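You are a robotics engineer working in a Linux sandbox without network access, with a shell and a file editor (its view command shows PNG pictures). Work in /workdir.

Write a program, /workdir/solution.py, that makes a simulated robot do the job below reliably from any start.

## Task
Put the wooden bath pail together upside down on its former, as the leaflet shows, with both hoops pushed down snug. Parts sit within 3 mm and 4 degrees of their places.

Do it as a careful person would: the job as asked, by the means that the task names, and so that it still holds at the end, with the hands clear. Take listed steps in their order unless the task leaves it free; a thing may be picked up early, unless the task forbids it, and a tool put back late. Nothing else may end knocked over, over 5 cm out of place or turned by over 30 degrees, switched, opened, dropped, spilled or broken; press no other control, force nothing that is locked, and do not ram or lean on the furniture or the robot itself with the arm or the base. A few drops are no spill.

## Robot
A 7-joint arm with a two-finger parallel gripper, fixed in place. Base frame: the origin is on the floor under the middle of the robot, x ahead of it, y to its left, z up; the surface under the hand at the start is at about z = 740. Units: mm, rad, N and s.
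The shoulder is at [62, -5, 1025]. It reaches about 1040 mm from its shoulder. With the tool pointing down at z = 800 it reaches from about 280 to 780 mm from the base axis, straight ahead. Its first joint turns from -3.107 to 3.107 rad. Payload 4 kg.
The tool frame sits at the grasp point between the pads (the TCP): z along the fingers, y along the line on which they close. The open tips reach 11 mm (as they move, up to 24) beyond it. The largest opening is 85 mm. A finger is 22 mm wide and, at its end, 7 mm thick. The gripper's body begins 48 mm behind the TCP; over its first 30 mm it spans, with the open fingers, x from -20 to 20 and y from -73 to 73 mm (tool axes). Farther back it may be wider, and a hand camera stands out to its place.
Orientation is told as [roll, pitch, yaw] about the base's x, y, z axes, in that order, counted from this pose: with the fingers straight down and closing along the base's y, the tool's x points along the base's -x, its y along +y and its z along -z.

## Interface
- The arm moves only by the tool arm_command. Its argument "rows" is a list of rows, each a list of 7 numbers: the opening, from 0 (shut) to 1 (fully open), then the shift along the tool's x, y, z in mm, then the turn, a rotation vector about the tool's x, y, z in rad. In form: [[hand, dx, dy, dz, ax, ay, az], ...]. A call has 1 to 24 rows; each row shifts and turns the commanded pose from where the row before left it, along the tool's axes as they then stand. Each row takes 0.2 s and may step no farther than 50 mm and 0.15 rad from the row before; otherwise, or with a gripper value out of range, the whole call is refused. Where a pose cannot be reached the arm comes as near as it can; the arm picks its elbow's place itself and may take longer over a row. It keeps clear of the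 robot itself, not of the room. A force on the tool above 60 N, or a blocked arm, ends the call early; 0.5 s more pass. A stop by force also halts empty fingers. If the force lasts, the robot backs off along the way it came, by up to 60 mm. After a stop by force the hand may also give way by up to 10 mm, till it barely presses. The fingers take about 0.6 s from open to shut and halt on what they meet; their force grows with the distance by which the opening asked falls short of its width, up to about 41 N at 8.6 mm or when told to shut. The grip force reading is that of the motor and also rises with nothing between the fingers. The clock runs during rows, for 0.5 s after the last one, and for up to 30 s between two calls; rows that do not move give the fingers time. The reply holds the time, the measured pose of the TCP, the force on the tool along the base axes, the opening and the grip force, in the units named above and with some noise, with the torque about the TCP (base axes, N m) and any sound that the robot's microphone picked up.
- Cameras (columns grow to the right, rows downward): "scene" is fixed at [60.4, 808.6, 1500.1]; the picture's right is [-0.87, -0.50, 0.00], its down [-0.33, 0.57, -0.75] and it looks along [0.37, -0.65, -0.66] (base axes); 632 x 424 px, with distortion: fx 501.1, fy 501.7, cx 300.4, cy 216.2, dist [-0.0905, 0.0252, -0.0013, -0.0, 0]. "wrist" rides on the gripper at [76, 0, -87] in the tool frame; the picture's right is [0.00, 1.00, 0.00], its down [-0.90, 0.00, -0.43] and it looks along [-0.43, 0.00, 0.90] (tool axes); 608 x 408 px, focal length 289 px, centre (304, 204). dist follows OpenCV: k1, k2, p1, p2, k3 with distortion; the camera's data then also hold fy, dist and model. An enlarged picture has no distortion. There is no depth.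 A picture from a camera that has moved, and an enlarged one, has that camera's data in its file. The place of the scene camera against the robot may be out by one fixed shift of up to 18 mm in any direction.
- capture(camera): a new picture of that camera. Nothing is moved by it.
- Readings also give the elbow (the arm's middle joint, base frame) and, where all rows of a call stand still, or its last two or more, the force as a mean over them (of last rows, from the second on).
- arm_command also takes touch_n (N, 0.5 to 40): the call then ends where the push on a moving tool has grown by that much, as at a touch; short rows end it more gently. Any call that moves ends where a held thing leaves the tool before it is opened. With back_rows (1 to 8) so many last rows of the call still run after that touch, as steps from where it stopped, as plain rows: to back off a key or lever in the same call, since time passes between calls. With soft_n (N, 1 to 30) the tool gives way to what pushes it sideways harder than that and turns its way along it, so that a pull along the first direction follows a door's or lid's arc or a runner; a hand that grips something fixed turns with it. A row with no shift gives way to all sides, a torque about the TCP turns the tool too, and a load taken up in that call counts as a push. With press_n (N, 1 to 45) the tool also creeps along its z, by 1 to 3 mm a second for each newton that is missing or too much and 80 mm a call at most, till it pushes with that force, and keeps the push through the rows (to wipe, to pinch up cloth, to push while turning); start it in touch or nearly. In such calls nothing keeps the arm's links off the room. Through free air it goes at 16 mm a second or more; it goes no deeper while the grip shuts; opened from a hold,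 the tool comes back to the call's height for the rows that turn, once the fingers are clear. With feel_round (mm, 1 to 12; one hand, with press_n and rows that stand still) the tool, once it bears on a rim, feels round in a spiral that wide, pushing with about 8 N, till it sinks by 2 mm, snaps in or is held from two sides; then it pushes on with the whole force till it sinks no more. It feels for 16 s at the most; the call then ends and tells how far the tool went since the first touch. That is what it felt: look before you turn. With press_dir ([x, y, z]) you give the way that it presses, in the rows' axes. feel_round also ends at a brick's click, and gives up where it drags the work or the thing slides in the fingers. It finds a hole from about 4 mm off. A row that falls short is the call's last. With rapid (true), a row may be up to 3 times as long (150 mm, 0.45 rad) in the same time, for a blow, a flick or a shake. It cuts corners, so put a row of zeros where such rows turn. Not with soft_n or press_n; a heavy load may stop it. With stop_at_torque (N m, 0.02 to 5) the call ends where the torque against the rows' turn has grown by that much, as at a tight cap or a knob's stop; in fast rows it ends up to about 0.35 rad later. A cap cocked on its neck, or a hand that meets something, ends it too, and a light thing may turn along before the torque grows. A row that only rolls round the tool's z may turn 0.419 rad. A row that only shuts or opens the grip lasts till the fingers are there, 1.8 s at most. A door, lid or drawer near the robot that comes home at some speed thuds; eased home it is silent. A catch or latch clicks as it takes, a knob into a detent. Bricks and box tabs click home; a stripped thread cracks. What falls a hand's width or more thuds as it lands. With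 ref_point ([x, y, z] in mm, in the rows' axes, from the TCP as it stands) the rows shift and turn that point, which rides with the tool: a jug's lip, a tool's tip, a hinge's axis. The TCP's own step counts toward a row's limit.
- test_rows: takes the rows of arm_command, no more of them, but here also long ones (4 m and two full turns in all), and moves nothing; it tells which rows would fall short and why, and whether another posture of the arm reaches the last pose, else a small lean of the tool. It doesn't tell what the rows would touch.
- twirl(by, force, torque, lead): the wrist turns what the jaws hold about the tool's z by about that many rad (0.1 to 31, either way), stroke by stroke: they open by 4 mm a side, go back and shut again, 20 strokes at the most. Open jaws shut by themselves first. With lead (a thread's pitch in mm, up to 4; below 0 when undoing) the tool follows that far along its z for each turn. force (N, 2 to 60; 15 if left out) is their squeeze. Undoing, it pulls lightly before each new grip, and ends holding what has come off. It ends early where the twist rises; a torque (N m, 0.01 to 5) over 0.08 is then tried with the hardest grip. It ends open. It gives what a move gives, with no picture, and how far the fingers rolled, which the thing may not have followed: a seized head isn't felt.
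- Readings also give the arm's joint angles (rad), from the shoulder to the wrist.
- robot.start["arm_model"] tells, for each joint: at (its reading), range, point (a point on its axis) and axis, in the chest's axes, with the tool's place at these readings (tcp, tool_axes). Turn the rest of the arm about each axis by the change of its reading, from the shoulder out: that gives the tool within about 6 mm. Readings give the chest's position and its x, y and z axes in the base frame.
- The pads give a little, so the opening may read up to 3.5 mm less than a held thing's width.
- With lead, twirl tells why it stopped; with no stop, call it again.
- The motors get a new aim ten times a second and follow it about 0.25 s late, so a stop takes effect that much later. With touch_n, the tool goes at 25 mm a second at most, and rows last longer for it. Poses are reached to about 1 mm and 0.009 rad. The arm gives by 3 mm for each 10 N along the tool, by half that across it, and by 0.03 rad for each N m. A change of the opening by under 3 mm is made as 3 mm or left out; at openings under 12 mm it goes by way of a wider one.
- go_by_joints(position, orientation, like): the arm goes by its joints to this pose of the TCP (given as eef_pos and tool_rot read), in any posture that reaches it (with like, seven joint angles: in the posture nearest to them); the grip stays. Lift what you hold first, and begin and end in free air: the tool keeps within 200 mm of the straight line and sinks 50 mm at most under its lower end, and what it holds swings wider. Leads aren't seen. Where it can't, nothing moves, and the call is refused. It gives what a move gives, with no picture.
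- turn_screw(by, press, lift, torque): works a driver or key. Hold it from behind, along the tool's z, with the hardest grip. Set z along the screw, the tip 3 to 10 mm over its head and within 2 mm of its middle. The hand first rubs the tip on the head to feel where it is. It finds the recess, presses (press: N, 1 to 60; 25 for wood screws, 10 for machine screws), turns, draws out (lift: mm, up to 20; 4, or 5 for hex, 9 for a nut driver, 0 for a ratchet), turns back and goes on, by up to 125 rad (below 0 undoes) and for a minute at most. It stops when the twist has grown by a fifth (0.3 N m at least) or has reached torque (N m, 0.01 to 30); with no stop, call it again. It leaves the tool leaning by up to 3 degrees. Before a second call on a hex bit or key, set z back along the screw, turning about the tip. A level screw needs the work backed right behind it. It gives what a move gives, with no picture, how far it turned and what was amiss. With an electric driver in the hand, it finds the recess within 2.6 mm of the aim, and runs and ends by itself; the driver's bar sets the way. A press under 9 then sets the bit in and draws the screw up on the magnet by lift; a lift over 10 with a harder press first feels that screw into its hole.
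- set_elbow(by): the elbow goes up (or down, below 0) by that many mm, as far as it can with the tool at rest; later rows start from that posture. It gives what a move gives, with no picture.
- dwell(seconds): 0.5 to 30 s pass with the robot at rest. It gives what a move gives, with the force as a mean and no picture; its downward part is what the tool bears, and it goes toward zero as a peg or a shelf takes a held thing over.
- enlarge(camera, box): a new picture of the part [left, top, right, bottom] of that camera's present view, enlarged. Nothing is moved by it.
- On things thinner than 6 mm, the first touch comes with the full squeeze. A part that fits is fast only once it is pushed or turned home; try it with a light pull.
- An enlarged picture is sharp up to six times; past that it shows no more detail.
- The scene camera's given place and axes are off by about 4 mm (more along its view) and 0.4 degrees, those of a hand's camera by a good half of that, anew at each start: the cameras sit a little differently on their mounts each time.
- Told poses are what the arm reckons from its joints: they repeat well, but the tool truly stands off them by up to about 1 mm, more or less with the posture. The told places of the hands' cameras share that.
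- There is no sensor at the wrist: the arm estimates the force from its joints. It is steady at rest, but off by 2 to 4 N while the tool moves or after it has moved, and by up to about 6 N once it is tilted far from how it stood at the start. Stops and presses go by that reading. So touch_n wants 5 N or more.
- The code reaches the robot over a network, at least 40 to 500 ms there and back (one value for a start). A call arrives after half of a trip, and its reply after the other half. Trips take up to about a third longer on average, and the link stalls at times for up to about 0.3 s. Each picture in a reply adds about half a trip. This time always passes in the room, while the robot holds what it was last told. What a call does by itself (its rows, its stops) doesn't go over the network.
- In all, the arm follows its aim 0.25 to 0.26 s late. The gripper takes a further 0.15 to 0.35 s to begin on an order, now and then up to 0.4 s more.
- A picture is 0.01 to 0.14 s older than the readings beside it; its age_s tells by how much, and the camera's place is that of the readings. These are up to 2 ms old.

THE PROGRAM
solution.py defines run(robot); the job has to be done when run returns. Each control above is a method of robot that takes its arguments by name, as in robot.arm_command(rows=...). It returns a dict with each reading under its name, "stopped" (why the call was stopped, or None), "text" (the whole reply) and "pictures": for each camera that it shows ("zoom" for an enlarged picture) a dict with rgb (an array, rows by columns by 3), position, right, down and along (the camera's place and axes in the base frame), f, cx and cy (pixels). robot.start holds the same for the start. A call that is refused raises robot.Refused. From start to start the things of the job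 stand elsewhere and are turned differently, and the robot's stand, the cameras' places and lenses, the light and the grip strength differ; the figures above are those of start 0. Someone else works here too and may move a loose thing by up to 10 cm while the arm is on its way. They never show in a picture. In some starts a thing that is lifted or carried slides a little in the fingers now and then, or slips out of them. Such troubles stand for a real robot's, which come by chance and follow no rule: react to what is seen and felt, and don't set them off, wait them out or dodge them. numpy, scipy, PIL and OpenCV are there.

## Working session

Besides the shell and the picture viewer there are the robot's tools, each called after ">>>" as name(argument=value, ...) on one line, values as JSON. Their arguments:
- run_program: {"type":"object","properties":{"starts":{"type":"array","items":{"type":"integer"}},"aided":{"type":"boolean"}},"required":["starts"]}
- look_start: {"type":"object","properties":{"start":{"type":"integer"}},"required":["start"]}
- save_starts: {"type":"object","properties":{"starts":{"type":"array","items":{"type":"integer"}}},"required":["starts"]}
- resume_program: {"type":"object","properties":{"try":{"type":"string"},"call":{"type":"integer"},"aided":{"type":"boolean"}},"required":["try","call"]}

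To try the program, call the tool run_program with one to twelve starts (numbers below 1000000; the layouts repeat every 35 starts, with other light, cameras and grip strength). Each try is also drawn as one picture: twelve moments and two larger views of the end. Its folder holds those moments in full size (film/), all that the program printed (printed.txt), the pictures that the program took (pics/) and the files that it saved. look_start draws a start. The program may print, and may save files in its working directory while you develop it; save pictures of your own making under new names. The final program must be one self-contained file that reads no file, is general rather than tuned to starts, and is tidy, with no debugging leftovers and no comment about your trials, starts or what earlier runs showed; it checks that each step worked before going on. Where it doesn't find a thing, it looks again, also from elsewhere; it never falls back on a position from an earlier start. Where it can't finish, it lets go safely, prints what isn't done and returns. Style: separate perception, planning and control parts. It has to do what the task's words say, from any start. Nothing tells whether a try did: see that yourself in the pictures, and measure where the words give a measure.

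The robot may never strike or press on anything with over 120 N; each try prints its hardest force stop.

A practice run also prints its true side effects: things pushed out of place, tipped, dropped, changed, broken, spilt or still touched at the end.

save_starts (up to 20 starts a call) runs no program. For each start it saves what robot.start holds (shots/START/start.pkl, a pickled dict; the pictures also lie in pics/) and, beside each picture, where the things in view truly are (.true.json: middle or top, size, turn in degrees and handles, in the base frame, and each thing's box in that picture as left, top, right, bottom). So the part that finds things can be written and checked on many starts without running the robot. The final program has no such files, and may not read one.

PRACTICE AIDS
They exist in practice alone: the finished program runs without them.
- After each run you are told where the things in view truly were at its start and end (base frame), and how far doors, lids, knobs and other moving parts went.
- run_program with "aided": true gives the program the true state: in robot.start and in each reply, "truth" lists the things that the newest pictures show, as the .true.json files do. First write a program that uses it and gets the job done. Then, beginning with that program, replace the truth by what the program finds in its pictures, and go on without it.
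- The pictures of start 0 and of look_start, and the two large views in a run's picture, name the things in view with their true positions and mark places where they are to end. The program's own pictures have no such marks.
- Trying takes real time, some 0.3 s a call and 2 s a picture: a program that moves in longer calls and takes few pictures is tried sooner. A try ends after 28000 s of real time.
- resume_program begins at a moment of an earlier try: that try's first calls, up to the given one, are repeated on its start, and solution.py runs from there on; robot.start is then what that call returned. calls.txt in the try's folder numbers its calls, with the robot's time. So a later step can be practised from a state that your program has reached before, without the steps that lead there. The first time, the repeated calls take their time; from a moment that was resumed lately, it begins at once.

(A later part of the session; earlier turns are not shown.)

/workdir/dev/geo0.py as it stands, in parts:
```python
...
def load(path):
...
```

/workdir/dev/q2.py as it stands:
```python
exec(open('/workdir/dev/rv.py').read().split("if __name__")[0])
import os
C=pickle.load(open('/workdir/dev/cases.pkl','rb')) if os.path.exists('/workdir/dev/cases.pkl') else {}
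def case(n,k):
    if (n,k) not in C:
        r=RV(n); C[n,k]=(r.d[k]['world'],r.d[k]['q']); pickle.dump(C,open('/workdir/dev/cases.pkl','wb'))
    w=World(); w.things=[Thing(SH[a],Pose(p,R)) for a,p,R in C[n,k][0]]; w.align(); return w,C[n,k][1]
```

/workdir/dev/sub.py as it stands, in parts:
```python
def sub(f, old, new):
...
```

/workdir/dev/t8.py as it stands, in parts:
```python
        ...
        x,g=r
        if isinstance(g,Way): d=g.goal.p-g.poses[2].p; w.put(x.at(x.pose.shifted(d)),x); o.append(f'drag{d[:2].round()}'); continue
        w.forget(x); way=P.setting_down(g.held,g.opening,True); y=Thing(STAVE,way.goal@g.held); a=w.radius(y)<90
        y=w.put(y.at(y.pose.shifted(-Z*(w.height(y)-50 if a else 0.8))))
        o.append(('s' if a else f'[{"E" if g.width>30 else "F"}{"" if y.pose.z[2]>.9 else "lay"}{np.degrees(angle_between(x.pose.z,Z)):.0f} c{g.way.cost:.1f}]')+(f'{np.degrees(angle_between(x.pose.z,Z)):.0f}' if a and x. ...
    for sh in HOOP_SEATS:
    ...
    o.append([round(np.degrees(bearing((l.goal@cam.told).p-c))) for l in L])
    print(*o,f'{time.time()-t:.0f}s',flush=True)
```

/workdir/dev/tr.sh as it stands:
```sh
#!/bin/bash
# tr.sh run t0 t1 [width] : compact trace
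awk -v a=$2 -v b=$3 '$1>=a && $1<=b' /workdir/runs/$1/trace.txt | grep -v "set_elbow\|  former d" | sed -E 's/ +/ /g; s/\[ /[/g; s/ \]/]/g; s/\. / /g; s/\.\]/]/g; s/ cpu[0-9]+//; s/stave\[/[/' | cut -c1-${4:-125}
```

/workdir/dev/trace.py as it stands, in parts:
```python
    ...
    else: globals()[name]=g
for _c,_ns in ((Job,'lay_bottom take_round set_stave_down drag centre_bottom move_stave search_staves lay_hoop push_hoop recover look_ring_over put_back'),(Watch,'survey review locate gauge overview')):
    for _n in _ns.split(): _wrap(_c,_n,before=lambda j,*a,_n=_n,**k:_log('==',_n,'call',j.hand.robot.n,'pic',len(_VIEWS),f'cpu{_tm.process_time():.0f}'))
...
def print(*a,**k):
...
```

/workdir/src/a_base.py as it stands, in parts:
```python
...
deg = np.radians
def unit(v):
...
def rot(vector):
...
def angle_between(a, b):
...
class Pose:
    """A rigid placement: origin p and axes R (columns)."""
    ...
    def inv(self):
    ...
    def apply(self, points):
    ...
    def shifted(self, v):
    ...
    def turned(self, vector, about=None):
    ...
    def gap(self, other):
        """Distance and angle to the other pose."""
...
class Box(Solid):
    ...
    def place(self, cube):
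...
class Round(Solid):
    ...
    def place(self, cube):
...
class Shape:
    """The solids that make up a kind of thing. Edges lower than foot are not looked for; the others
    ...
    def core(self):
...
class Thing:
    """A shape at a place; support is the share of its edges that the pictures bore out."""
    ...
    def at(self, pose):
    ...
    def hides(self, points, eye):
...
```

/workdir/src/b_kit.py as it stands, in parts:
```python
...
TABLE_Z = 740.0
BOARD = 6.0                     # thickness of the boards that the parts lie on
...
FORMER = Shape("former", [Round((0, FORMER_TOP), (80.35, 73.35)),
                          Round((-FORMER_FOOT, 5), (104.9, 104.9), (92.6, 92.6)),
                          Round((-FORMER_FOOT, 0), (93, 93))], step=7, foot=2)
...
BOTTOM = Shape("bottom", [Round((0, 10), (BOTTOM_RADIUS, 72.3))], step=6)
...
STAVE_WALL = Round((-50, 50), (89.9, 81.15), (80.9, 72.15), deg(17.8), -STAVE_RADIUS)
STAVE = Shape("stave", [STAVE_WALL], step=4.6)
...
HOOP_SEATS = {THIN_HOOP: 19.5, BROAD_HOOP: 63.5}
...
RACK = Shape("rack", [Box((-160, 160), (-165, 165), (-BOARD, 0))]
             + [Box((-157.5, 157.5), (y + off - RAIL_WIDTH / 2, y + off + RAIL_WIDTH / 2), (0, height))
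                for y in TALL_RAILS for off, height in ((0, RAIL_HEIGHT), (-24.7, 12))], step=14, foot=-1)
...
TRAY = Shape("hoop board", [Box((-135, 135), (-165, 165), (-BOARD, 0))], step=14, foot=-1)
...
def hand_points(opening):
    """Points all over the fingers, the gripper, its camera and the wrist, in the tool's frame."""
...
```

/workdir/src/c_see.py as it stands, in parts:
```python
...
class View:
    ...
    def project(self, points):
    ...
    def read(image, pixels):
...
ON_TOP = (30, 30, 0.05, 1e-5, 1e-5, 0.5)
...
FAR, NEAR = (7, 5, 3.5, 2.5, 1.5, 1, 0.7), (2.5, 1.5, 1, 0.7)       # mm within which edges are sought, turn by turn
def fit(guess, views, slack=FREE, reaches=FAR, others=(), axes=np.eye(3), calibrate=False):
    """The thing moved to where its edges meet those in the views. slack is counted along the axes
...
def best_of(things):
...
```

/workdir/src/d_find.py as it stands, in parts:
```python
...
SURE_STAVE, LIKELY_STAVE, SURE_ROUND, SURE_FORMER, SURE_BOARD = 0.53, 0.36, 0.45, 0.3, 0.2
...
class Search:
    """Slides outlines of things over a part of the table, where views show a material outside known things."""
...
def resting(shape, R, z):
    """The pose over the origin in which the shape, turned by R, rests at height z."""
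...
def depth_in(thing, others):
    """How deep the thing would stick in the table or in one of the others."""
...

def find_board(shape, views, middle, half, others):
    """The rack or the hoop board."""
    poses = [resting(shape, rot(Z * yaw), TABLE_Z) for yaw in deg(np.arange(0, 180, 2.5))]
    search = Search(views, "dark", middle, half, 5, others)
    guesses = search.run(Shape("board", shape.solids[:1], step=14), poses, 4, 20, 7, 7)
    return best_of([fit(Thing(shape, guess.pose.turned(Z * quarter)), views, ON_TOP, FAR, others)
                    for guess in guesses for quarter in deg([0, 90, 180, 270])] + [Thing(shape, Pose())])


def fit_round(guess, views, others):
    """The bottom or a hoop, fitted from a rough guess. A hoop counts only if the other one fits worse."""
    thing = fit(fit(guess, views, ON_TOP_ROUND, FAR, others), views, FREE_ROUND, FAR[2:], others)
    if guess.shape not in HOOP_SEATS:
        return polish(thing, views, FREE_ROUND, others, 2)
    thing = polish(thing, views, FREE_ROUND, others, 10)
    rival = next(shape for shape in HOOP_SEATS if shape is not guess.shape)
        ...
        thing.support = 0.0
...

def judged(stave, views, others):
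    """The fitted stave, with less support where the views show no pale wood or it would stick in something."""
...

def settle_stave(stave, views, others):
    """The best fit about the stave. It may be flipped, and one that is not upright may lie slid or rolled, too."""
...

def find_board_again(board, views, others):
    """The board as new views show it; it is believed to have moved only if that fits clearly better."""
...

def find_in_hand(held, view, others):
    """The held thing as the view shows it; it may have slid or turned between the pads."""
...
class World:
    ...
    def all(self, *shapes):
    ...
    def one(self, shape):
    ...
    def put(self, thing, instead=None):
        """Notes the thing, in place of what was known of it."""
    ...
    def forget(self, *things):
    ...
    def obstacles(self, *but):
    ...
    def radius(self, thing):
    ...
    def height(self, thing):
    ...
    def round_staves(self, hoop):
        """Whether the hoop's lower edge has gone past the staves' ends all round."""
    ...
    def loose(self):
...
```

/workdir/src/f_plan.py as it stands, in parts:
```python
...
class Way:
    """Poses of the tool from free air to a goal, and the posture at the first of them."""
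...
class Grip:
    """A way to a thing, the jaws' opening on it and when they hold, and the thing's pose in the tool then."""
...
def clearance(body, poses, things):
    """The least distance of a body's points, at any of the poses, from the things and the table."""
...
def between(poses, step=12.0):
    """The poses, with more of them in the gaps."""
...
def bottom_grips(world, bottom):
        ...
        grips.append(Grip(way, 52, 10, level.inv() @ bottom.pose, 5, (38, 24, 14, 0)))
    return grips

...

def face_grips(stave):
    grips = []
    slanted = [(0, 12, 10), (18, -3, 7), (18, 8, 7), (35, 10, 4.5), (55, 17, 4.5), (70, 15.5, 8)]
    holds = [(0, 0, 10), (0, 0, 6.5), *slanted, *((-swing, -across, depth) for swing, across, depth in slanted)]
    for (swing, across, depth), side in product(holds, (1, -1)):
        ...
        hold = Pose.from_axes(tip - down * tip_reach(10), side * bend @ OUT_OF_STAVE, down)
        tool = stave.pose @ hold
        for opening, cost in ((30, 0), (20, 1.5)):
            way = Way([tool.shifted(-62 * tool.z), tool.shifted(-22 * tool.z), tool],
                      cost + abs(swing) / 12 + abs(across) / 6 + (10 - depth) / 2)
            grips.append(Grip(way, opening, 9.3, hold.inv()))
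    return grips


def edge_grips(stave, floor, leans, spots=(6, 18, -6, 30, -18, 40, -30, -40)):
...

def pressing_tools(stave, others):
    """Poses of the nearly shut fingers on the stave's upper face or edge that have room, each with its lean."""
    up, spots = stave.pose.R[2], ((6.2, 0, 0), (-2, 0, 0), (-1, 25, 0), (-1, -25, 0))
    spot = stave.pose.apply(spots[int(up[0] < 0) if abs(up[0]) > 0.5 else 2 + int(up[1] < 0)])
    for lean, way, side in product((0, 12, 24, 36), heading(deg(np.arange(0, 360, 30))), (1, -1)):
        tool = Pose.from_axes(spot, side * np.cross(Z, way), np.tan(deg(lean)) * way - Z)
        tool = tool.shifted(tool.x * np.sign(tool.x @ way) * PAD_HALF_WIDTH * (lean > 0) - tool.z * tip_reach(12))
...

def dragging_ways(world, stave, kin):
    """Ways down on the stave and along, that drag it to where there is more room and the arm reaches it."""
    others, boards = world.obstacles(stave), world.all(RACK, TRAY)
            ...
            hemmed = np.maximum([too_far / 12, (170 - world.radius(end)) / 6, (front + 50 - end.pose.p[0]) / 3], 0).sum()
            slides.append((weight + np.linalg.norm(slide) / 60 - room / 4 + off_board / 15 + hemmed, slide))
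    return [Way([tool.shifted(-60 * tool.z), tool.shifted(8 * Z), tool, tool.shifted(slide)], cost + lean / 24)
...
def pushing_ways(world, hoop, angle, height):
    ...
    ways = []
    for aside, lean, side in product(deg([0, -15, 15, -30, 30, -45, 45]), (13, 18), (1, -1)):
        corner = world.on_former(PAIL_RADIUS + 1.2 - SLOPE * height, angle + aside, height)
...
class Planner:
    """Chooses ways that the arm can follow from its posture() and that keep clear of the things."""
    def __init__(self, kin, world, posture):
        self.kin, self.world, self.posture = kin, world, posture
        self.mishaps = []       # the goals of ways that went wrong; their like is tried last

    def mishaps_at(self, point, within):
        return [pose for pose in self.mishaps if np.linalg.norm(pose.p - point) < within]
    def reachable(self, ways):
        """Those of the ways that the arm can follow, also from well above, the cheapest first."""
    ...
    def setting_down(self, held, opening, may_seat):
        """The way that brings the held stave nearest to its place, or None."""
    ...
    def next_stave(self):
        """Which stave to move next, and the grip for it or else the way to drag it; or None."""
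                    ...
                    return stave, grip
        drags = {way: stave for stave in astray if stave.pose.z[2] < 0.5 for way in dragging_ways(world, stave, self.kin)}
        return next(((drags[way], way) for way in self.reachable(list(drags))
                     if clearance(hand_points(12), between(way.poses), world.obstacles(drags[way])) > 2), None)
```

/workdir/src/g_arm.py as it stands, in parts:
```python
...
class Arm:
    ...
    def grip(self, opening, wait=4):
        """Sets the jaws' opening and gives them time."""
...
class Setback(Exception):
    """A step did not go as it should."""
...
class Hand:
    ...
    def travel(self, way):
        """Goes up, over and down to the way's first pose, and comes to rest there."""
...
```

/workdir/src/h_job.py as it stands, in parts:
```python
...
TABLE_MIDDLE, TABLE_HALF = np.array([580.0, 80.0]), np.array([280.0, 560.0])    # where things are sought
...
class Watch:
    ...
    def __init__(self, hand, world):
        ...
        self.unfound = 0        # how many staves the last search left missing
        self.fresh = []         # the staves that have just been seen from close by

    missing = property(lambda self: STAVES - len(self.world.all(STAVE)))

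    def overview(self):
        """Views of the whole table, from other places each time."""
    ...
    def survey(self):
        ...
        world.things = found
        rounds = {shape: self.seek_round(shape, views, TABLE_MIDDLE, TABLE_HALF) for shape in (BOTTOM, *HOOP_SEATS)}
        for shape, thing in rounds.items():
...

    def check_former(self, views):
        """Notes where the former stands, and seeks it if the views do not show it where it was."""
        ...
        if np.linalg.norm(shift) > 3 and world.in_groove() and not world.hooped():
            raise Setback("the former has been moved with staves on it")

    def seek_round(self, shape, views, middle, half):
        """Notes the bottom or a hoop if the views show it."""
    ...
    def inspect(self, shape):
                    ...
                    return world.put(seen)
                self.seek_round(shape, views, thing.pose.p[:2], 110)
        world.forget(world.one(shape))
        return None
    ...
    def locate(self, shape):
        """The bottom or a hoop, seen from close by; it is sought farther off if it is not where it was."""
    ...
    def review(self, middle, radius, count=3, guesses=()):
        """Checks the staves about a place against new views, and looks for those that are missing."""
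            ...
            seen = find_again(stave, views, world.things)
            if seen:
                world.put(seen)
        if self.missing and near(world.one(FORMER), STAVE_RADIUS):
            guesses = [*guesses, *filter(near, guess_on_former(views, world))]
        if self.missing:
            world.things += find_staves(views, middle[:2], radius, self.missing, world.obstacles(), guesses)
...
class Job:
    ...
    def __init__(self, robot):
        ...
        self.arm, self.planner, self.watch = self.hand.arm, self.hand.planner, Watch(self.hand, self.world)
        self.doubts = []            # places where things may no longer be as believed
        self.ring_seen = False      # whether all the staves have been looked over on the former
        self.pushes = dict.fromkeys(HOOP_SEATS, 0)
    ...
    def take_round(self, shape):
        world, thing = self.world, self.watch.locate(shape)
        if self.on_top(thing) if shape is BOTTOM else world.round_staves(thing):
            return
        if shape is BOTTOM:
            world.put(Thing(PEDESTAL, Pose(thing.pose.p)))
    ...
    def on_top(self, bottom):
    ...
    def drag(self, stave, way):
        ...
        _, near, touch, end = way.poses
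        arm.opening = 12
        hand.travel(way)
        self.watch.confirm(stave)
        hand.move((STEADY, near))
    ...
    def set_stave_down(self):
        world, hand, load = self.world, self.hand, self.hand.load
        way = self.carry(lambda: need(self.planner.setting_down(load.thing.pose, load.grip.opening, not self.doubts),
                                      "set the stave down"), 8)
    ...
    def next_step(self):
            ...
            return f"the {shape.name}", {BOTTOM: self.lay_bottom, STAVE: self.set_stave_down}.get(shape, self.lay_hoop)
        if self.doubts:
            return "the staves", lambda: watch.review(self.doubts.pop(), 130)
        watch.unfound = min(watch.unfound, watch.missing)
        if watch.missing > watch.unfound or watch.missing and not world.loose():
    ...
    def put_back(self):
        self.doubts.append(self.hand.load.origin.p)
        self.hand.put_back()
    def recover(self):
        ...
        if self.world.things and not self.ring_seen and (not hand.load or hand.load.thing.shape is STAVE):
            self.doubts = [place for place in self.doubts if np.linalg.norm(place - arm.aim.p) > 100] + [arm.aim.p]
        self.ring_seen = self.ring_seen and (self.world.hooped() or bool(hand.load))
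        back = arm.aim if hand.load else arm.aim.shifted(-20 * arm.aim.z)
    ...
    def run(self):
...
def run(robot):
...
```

```bash
cd /workdir && cat > /tmp/e3.py <<'EOF'
exec(open('/workdir/dev/sub.py').read())
between('d_find.py','def find_board(shape','def fit_round','''def find_board(shape, views, middle, half, others):
    """The rack or the hoop board. It is tried every way round, and so once more on the best fit's outline."""
    poses = [resting(shape, rot(Z * yaw), TABLE_Z) for yaw in deg(np.arange(0, 180, 2.5))]
    search = Search(views, "dark", middle, half, 5, others)
    guesses, found = search.run(Shape("board", shape.solids[:1], step=14), poses, 4, 20, 7, 7), Thing(shape, Pose())
    for reaches in (FAR, FAR[2:]):
        found = best_of([found] + [fit(Thing(shape, guess.pose.turned(Z * quarter)), views, ON_TOP, reaches, others)
                                   for guess in guesses for quarter in deg([0, 90, 180, 270])])
        guesses = [found]
    return found


''')
between('d_find.py','def judged(','def settle_stave','''def paleness(points, views, others):
    """The share of the points at which the views show pale wood, as far as the others do not hide them."""
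    tally = np.full(2, len(points) / 15)
    for view in views:
        hidden = np.any([other.hides(points, view.pose.p) for other in others], 0)
        tally += (view.read(view.pale_wood, view.project(points)[None])[0] * ~hidden[..., None]).sum(0)
    return tally[0] / tally[1]


def judged(stave, views, others):
    """The fitted stave, with less support where the views show no pale wood or it would stick in something.
    One that stands on a board counts for more if its upper end is pale, as its faces may be in the shade."""
    pose = stave.pose
    weight = min(paleness(pose.apply(STAVE.core[::5]), views, others) / 0.55, 1)
    if abs(pose.z[2]) > 0.98 and abs(pose.p[2] - TABLE_Z - BOARD - 50) < 3:
        end = STAVE_WALL.place(np.array([(0.5, around, pose.z[2] > 0) for around in np.linspace(0.1, 0.9, 9)]))
        weight = max(weight, np.interp(paleness(pose.apply(end), views, others), (0.4, 0.75), (0, 1.15)))
    return Thing(STAVE, pose, stave.support * weight - 0.1 * max(depth_in(stave, others) - 1.2, 0))


''')
between('d_find.py','def find_board_again','def find_in_hand','''def find_board_again(board, views, others, far=False):
    """The board as new views show it, close to where it was or far off; it is believed to have moved only if
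    that fits clearly better."""
    firm = fit(board, views, (0.5, 0.5, *ON_TOP[2:5], 0.003), NEAR, others)
    if far:
        free = find_board(board.shape, views, board.pose.p[:2], 140, others)
        return free if free.support > max(firm.support + 0.06, SURE_BOARD) else board
    if firm.support > 0.45:
        return board
    free = best_of([fit(board.at(board.pose @ Pose((x, y, 0))), views, ON_TOP, FAR, others)
                    for x, y in product((-20, 0, 20), range(-24, 25, 8))])
    return free if free.support > max(firm.support + 0.1, 0.4) else board


''')
between('f_plan.py','''        tool = stave.pose @ hold
        for opening, cost in ((30''','''    return grips''','''        tool = stave.pose @ hold
        slant = np.clip(np.arcsin(tool.y[2]), -0.25, 0.25)
        righting = tool.turned(unit(np.cross(Z, tool.y)) * slant, stave.pose.apply(tip))
        cost = abs(swing) / 12 + abs(across) / 6 + (10 - depth) / 2
        for (tool, more), opening in product([(tool, 0)] + [(righting, 3)] * bool(abs(slant) > deg(8)), (30, 20)):
            way = Way([tool.shifted(-62 * tool.z), tool.shifted(-22 * tool.z), tool], cost + more + 0.15 * (30 - opening))
            grips.append(Grip(way, opening, 9.3, hold.inv()))
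''')
sub('f_plan.py','''def face_grips(stave):
    grips = []
''','''def face_grips(stave):
    """Grips on the narrow end. A leaning stave may be taken with more upright fingers, which right it as they shut."""
    grips = []
''')
between('f_plan.py','def pressing_tools','''    for lean, way, side in product((0, 12''','''def pressing_tools(stave, others):
    """Poses of the nearly shut fingers on the stave's upper face, edge or end that have room, each with its lean."""
    spots = (6.2, 0, 0), (-1, 25, 0), (-2.5, 0, 50), (-2, 0, 0), (-1, -25, 0), (6, 0, -50)
    up = stave.pose.R[2] * [1.7, 1, 1.3]
    spot = stave.pose.apply(spots[np.argmax(np.r_[up, -up])])
''')
sub('f_plan.py','''def dragging_ways(world, stave, kin):
    """Ways down on the stave and along, that drag it to where there is more room and the arm reaches it."""''',
'''def dragging_ways(world, stave, kin, tried):
    """Ways down on the stave and along, that drag it to where there is more room and the arm reaches it.
    Those like the slides that were tried from here cost more."""''')
sub('f_plan.py','''            slides.append((weight + np.linalg.norm(slide) / 60 - room / 4 + off_board / 15 + hemmed, slide))''',
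'''            repeats = sum(np.exp(-2 * angle_between(slide, other) ** 2) for other in tried)
            slides.append((weight + np.linalg.norm(slide) / 60 - room / 4 + off_board / 15 + hemmed + 8 * repeats, slide))''')
sub('f_plan.py','''        self.mishaps = []       # the goals of ways that went wrong; their like is tried last
''','''        self.mishaps = []       # the goals of ways that went wrong; their like is tried last
        self.drags = []         # where staves have been dragged from, each with the slide that was tried
''')
between('f_plan.py','''        drags = {way: stave for stave in astray''','XXXX' if 0 else '''                     if clearance(hand_points(12), between(way.poses)''','''        return self.dragging([stave for stave in astray if abs(stave.pose.z[2]) < 0.8]) or self.dragging(astray or ranks)

    def dragging(self, staves):
        """Which of the staves to drag, and the way for that; or None."""
        drags = {}
        for stave in staves:
            tried = [slide for place, slide in self.drags if np.linalg.norm(place - stave.pose.p) < 15]
            drags.update(dict.fromkeys(dragging_ways(self.world, stave, self.kin, tried), stave))
        return next(((drags[way], way) for way in self.reachable(list(drags))
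''')
sub('f_plan.py','between(way.poses), world.obstacles(drags[way]))','between(way.poses), self.world.obstacles(drags[way]))')
sub('f_plan.py','deg([0, -15, 15, -30, 30, -45, 45]), (13, 18)','deg(np.arange(-90, 91, 15)), (13, 18)')

sub('h_job.py','''        self.fresh = []         # the staves that have just been seen from close by
''','''        self.fresh = []         # the staves that have just been seen from close by
        self.doubts = []        # places where staves may no longer be as believed
        self.surprised = False  # whether something was not where it was believed to be, since the boards were checked
''')
sub('h_job.py','''    def overview(self):''','''    def doubt(self, place):
        self.doubts = [other for other in self.doubts if np.hypot(*(other - place)[:2]) > 60] + [place]

    def overview(self):''')
between('h_job.py','''        rounds = {shape: self.seek_round''','''    def check_former''','''        self.seek_rounds(views)

    def seek_rounds(self, views):
        """Finds those of the bottom and the hoops that are not on the former, from views of the whole table."""
        world = self.world
        placed = [thing.shape for thing in world.things if world.radius(thing) < 60]
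        shapes = [shape for shape in (BOTTOM, *HOOP_SEATS) if shape not in placed]
        for shape, thing in [(shape, self.seek_round(shape, views, TABLE_MIDDLE, TABLE_HALF)) for shape in shapes]:
            if thing is None or thing.support < SURE_ROUND:
                self.locate(shape)

    def check_boards(self):
        """Notes it if the former or a board has been moved; what was on a board is then sought anew."""
        self.surprised = False
        world, views = self.world, self.overview()
        self.check_former(views)
        boards = world.all(RACK, TRAY)
        for board in boards:
            others = [thing for thing in world.all(FORMER, RACK, TRAY) if thing is not board]
            world.put(find_board_again(board, views, others, far=True))
        if any(world.one(board.shape).pose.gap(board.pose)[0] > 4 for board in boards):
            world.forget(*world.loose())
            self.seek_rounds(views)

''')
sub('h_job.py','''            raise Setback("the former has been moved with staves on it")''','''            self.doubt(seen.pose.p)
            raise Setback("the former has been moved with staves on it")''')
sub('h_job.py','''                self.seek_round(shape, views, thing.pose.p[:2], 110)
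        world.forget''','''                self.surprised = True
                self.seek_round(shape, views, thing.pose.p[:2], 110)
        world.forget''')
sub('h_job.py','''            if seen:
                world.put(seen)
''','''            if seen:
                world.put(seen)
            else:
                self.surprised = True
''')
sub('h_job.py','''        self.doubts = []            # places where things may no longer be as believed
''','')
sub('h_job.py','''        if self.on_top(thing) if shape is BOTTOM else world.round_staves(thing):
            return
''','''        if self.watch.surprised or (self.on_top(thing) if shape is BOTTOM else world.round_staves(thing)):
            return
''')
sub('h_job.py','load.grip.opening, not self.doubts)','load.grip.opening, not self.watch.doubts)')
sub('h_job.py','''        if self.doubts:
            return "the staves", lambda: watch.review(self.doubts.pop(), 130)
''','''        if watch.surprised:
            return "finding the parts", watch.check_boards
        if watch.doubts:
            return "the staves", lambda: watch.review(watch.doubts.pop(), 130)
''')
sub('h_job.py','self.doubts.append(self.hand.load.origin.p)','self.watch.doubt(self.hand.load.origin.p)')
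sub('h_job.py','''            self.doubts = [place for place in self.doubts if np.linalg.norm(place - arm.aim.p) > 100] + [arm.aim.p]
''','''            self.watch.doubt(arm.aim.p)
        self.watch.surprised = bool(self.world.things)
''')
sub('h_job.py','''        arm.opening = 12
        hand.travel(way)
''','''        self.planner.drags.append((stave.pose.p, end.p - touch.p))
        arm.opening = 12
        hand.travel(way)
''')
EOF
python /tmp/e3.py && sed -i "s/survey review locate gauge overview/survey review locate gauge overview check_boards/" dev/trace.py && python dev/s2.py 15 | cut -d']' -f3 | tr '\n' ' '; cat >> dev/q2.py <<'EOF'
def play(w,q,stuck=0):
    P=Planner(kin,w,lambda:q); o=[len(w.loose())]; t=time.time()
    for _ in range(10):
        if not w.loose(): break
        res=P.next_stave()
        if not res: o.append('STUCK'); break
        x,g=res
        if isinstance(g,Way):
            d=g.goal.p-g.poses[2].p; P.drags.append((x.pose.p,d)); stuck-=1
            if stuck<0: w.put(x.at(x.pose.shifted(d)),x)
            o.append(f'drag{d[:2].round()}'); continue
        w.forget(x); way=P.setting_down(g.held,g.opening,True); y=Thing(STAVE,way.goal@g.held); a=w.radius(y)<90
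        y=w.put(y.at(y.pose.shifted(-Z*(w.height(y)-50 if a else 0.8))))
        o.append(('s' if a else f'[{"E" if g.width>30 else "F"}{"" if y.pose.z[2]>.9 else "lay"}{np.degrees(angle_between(x.pose.z,Z)):.0f} c{g.way.cost:.1f}]'))
    print(*o,f'{time.time()-t:.0f}s',flush=True)
if sys.argv[0].endswith('q2.py'):
    for n,k,*s in eval(sys.argv[1]): play(*case(n,k),*s)
EOF
python dev/q2.py "[('025_start136',215),('025_start109',404,3)]"
```

```text
 0.36 0.9 0.3  0.36 0.7 0.5  0.37 0.8 0.1  0.35 1.7 0.5  0.39 0.5 0.1  0.40 0.6 0.3  0.38 0.9 0.4  0.41 0.3 0.0  0.36 0.6 0.0 2 s s 0s
1 drag[  0. -35.] drag[ 0. 35.] drag[  0. -35.] drag[ 0. 35.] [Elay95 c2.9] [E95 c0.2] s 6s<string>:1133: RuntimeWarning: invalid value encountered in arcsin
```

```bash
cd /workdir && dev/tr.sh 025_start111 1000 6500 105 | grep  "SETBACK\|DROP\|take open\|== drag\|found\|put rack" | grep -v " r7[89]\.\| r80\." | cut -c1-85 | awk '/put rack/{k=int($4/4) int(substr($3,6)/4); if(k==p) next; p=k} {print}' | head -50
```

```text
1009 DROP stave [648.8, 185.3, 999.6] 479
1010 SETBACK the stave slipped out of the fingers
1024 put rack[653.2 305.4 746] t0.0 s0.36
1024 found [628.3 244.8 796] t4.1 s0.67 y-178 |e[-0.7 -0.2 -0] t4 y-179
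1048 take open30 w9.3 cost0.2 z [-16 0 -99] at [-4.3 0 64.4]
1083 SETBACK the stave is not where it was
1097 found [625.8 307 796.5] t2.2 s0.66 y-179 |e[-1.2 0 0.5] t2 y-179
1097 found [698.2 397.2 751.8] t95.5 s0.66 y49 hollow |e[-0.8 -0.8 -0.2] t95 y42
1159 found [624 432.9 796.4] t1.2 s0.69 y-179 |e[-0 -0.1 0.4] t2 y-179
1159 found [560 371.8 797.3] t8.9 s0.69 y-179 |e[-5 2.8 1.3] t2 y-179
1159 found [562.9 431.8 797] t3.0 s0.65 y-179 |e[-1.1 -0.2 1] t2 y-179
1201 found [623.4 433.1 796.5] t2.3 s0.54 y-178 |e[-0.6 0.1 0.5] t2 y-179
1244 found [563.3 432 796] t2.2 s0.58 y-179 |e[-0.7 -0 -0] t2 y-179
1413 found [563.4 432.1 796.3] t2.3 s0.53 y-179 |e[-0.6 0.1 0.3] t2 y-179
1524 take open30 w9.3 cost0.7 z [-12 -0 -99] at [-4.3 0 64.4]
1559 take open30 w9.3 cost3.8 z [-11 31 -95] at [-4.2 4.6 66.2]
1597 take open30 w9.3 cost0.8 z [-13 -0 -99] at [-4.3 0 64.4]
1662 take open63 w52.0 cost2.6 z [30 28 -91] at [-18.7 -0 13]
1684 SETBACK something is in the way
1696 SETBACK something is in the way
1708 SETBACK something is in the way
1795 take open63 w52.0 cost2.2 z [30 27 -92] at [-18.2 0 12.8]
1804 DROP stave [604.3, 238.5, 954.8] 479
1808 SETBACK the stave slipped out of the fingers
1848 found [561.8 365.4 797.8] t9.3 s0.56 y-179 |e[-5.2 -0.6 1.8] t4 y-179
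1882 found [868.7 414.8 779] t118.4 s0.44 y110 up |e[301.7 48.8 -17] t4 y-179
2216 take open64 w52.6 cost0.8 z [-3 16 -99] at [-7.9 0 -6.9]
2266 take open63 w52.0 cost0.3 z [21 -36 -91] at [-8.5 -0 9.5]
2290 SETBACK something is in the way
2302 SETBACK something is in the way
2314 SETBACK something is in the way
2341 found [593.1 182.6 772.6] t88.3 s0.64 y7 up |e[2.1 0.6 3.6] t88 y8
2595 found [667.4 -61.2 807.9] t3.3 s0.63 r81.2 y-56 |e[-1.6 -3.2 -0.1] t0 y-55
2758 take open63 w52.0 cost0.3 z [23 -35 -91] at [-8.5 -0 9.5]
2788 SETBACK something is in the way
2808 SETBACK something is in the way
2824 SETBACK something is in the way
2851 found [593.5 182.3 773.5] t87.3 s0.61 y9 up |e[2.5 0.3 4.5] t88 y8
2961 found [562.2 365.2 797.8] t9.7 s0.53 y-179 |e[-4.8 -0.8 1.8] t4 y-179
2961 found [830.9 471.7 804.3] t103.9 s0.59 y86 |e[136.9 222.7 40.3] t95 y-58
2961 found [593.3 308.6 796.4] t24.8 s0.39 y-179 hollow |e[25.3 0.6 0.4] t4 y-179
3292 found [517.4 16.2 799.9] t46.0 s0.54 y-16 hollow |e[-104.6 88.2 -8.1] t0 y-91
3400 found [562.2 366.8 798.2] t9.2 s0.58 y-178 |e[-4.8 0.8 2.2] t4 y-179
3400 found [712.3 486.6 767.7] t91.5 s0.39 y-90 up |e[145.3 120.6 -28.3] t4 y-179
3400 found [748.3 494 745.7] t84.7 s0.70 y17 up |e[181.3 128 -50.3] t4 y-179
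3465 put rack[637.1 308.2 746] t0.0 s0.45
3606 found [667.2 -61 808.1] t3.2 s0.65 r81.0 y-56 |e[-1.8 -3 0.1] t0 y-55
3606 found [589.7 181.8 769.6] t88.7 s0.60 y8 up |e[-1.3 -0.2 0.6] t88 y8
3781 take open63 w52.0 cost0.4 z [24 -34 -91] at [-8.5 0 9.5]
3807 SETBACK something is in the way
```

```bash
cd /workdir && ls && wc -l src/*.py && cat build.sh && cat dev/drops.py && cat dev/trace.py
```

```text
build.sh
dev
montage.py
old
pics
runs
shots
solution.py
src
src_v1
src_v2
src_v3
src_v4
start0
trace.txt
v
   250 src/a_base.py
    78 src/b_kit.py
   196 src/c_see.py
   386 src/d_find.py
   107 src/e_kin.py
   405 src/f_plan.py
   259 src/g_arm.py
   473 src/h_job.py
  2154 total
#!/bin/bash
cd /workdir; cat src/*.py "$@" > solution.py

# ---- development only: let go of loads on purpose, to practise the recoveries
_CH={STAVE:0.28,THIN_HOOP:0.45,BROAD_HOOP:0.45,BOTTOM:0.0}; _SALT=1
_D=dict(load=None,rows=None,rng=None)
def _cmd(s,rows,**kw):
    h=_J[0].hand; send=_Robot.__getattr__(s,'arm_command')
    if _D['rng'] is None: _D['rng']=np.random.default_rng([_SALT,int(abs(s.start['pictures']['wrist']['rgb'][::7,::7].sum()))])
    if h.load is not _D['load']:
        _D['load']=h.load; _D['rows']=int(_D['rng'].uniform(2,30)) if h.load and _D['rng'].random()<_CH[h.load.thing.shape] else None
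    if _D['rows'] is None or not h.load or kw: return send(rows=rows,**kw)
    k=_D['rows']
    if k>=len(rows): _D['rows']-=len(rows); return send(rows=rows)
    o=min((h.load.width+(40 if h.load.thing.shape is BOTTOM else 9))/85,1)
    r=rows[:k]+[[o,*x[1:]] for x in (rows[k:k+3]+[[0]*7]*3)[:3]]
    if len(r)>24: send(rows=r[:20]); r=r[20:]
    r=dict(send(rows=r)); r['stopped']='the held thing left the tool'; _log('  DROP',h.load.thing.shape.name,r['eef_pos'],round(h.world.front())); _D['rows']=None
    return r
_Robot.arm_command=_cmd


# ---- development trace
import pickle as _pk, time as _tm, traceback as _tb
_LOG=open('trace.txt','w'); _J=[None]; _TR=[[]]; _VIEWS=[]
np.set_printoptions(suppress=True,precision=1,linewidth=200)
def _log(*a):
    j=_J[0]; print(f"{j.arm.reading['t']:.0f}" if j else '',*a,file=_LOG,flush=True)
def _d(t):
    if t is None: return 'None'
    s=f"{t.shape.name}{t.pose.p} t{np.degrees(angle_between(t.pose.z,Z)):.1f} s{t.support:.2f}"
    if t.shape is STAVE and _J[0].world.one(FORMER) and _J[0].world.radius(t)<95: s+=f' r{_J[0].world.radius(t):.1f}'
    if t.shape is STAVE: s+=f" y{np.degrees(bearing(t.pose.x)):.0f}"+(' up' if t.pose.x[2]>0.3 else ' hollow' if t.pose.x[2]<-0.3 else '')
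    key={'stave':'pail stave','thin hoop':'thin','broad hoop':'broad','bottom':'bottom','former':'former'}.get(t.shape.name)
    c=t.pose.apply([0,0,{'thin hoop':6,'broad hoop':10,'bottom':5,'former':31}.get(t.shape.name,0)])
    T=[x for x in _TR[0] if key and key in x['name']]
    if T:
        x=min(T,key=lambda x:np.linalg.norm(c-x['centre'])); s+=f" |e{c-x['centre']} t{x['tilt']} y{x['yaw']:.0f}"
    return s
class _Robot:
    def __init__(s,r): s._r=r; s.start=r.start; s.Refused=r.Refused; s.n=0
    def __getattr__(s,k):
        f=getattr(s._r,k)
        def g(**kw):
            r=f(**kw); s.n+=1
            if r.get('truth') and r.get('pictures'): _TR[0]=r['truth']
            if r.get('stopped'): _log('  STOP',s.n,k,r['stopped'][:70],r['eef_pos'],r['contact_force'],r['grip_width'])
            if k in('set_elbow','go_by_joints'): _log('  ',k,_J[0].arm.joints.round(2).tolist(),'->',r['joint angles'])
            return r
        return g
def _wrap(cls,name,after=None,before=None):
    f=getattr(cls,name) if cls else globals()[name]
    def g(*a,**k):
        if before: before(*a,**k)
        r=f(*a,**k)
        if after: after(r,*a,**k)
        return r
    if cls: setattr(cls,name,g)
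    else: globals()[name]=g
for _c,_ns in ((Job,'lay_bottom take_round set_stave_down drag centre_bottom move_stave search_staves lay_hoop push_hoop recover look_ring_over put_back'),(Watch,'survey review locate gauge overview check_boards')):
    for _n in _ns.split(): _wrap(_c,_n,before=lambda j,*a,_n=_n,**k:_log('==',_n,'call',j.hand.robot.n,'pic',len(_VIEWS),f'cpu{_tm.process_time():.0f}'))
_wrap(Watch,'survey',after=lambda r,j:[_log('  board',_d(t)) for t in j.world.things[:3]])
_wrap(Watch,'check_former',before=lambda j,v:_log('  former',(lambda f,s:f'd{(s.pose.p-f.pose.p)[:2]} s{s.support:.2f}')(j.world.one(FORMER),fit(j.world.one(FORMER),v,(1.5,1.5,*ON_TOP_ROUND[2:]),FAR[2:],j.world.but(j.world.one(FORMER))))))
_wrap(Hand,'ease_to',after=lambda r,h,g,*a:_log('  ease',r,h.arm.pose.p-g.p,'F',h.arm.force))
_wrap(World,'put',after=lambda r,*a,**k:_log('  put',_d(r)))
_wrap(None,'find_staves',after=lambda r,*a,**k:[_log('  found',_d(t)) for t in r])
_wrap(None,'find_in_hand',after=lambda r,h,v,o:_log('  inhand',_d(r),'d',v.tool.R.T@(r.pose.p-h.pose.p),np.degrees(v.tool.R.T@rotvec(r.pose.R@h.pose.R.T))))
_wrap(Watch,'confirm',after=lambda r,j,t:_log('  confirm',_d(t.at(r@t.pose)),'d',(r@t.pose).p-t.pose.p))
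_wrap(Hand,'take',before=lambda h,t,g,*a:_log('  take',f'open{g.opening} w{g.width:.1f} cost{g.way.cost:.1f} z',(100*g.way.goal.z).round(),'at',g.held.inv().p),after=lambda r,h,*a:_log('  holding',h.load.width,h.arm.width))
_wrap(Setback,'__init__',before=lambda s,m:_log('  SETBACK',m))
_print=print
def print(*a,**k):
    if 'file' in k or not str(a[0]).startswith('Setback'): _print(*a,**k)
_wrap(Hand,'picture',after=lambda v,h,p:_VIEWS.append(dict(rgb=cv2.imencode('.png',v.colour.astype(np.uint8))[1],told=(v.told.p,v.told.R),f=v.focal,c=v.centre,w=h.arm.width,truth=_TR[0],
    cam=(h.camera.told.p,h.camera.told.R,h.camera.error.p,h.camera.error.R),load=h.load and (h.load.thing.shape.name,h.load.thing.pose.p,h.load.thing.pose.R),
    world=[(t.shape.name,t.pose.p,t.pose.R) for t in h.world.things],q=h.arm.joints)))
def run(robot):
    j=Job(_Robot(robot)); _J[0]=j
    try: j.run()
    except Exception: _log(_tb.format_exc()); print(_tb.format_exc()[-600:])
    _pk.dump(_VIEWS,open('views.pkl','wb')); print('t',round(j.arm.reading['t']),'calls',j.hand.robot.n,'pics',len(_VIEWS),'cpu',round(_tm.process_time()))
```

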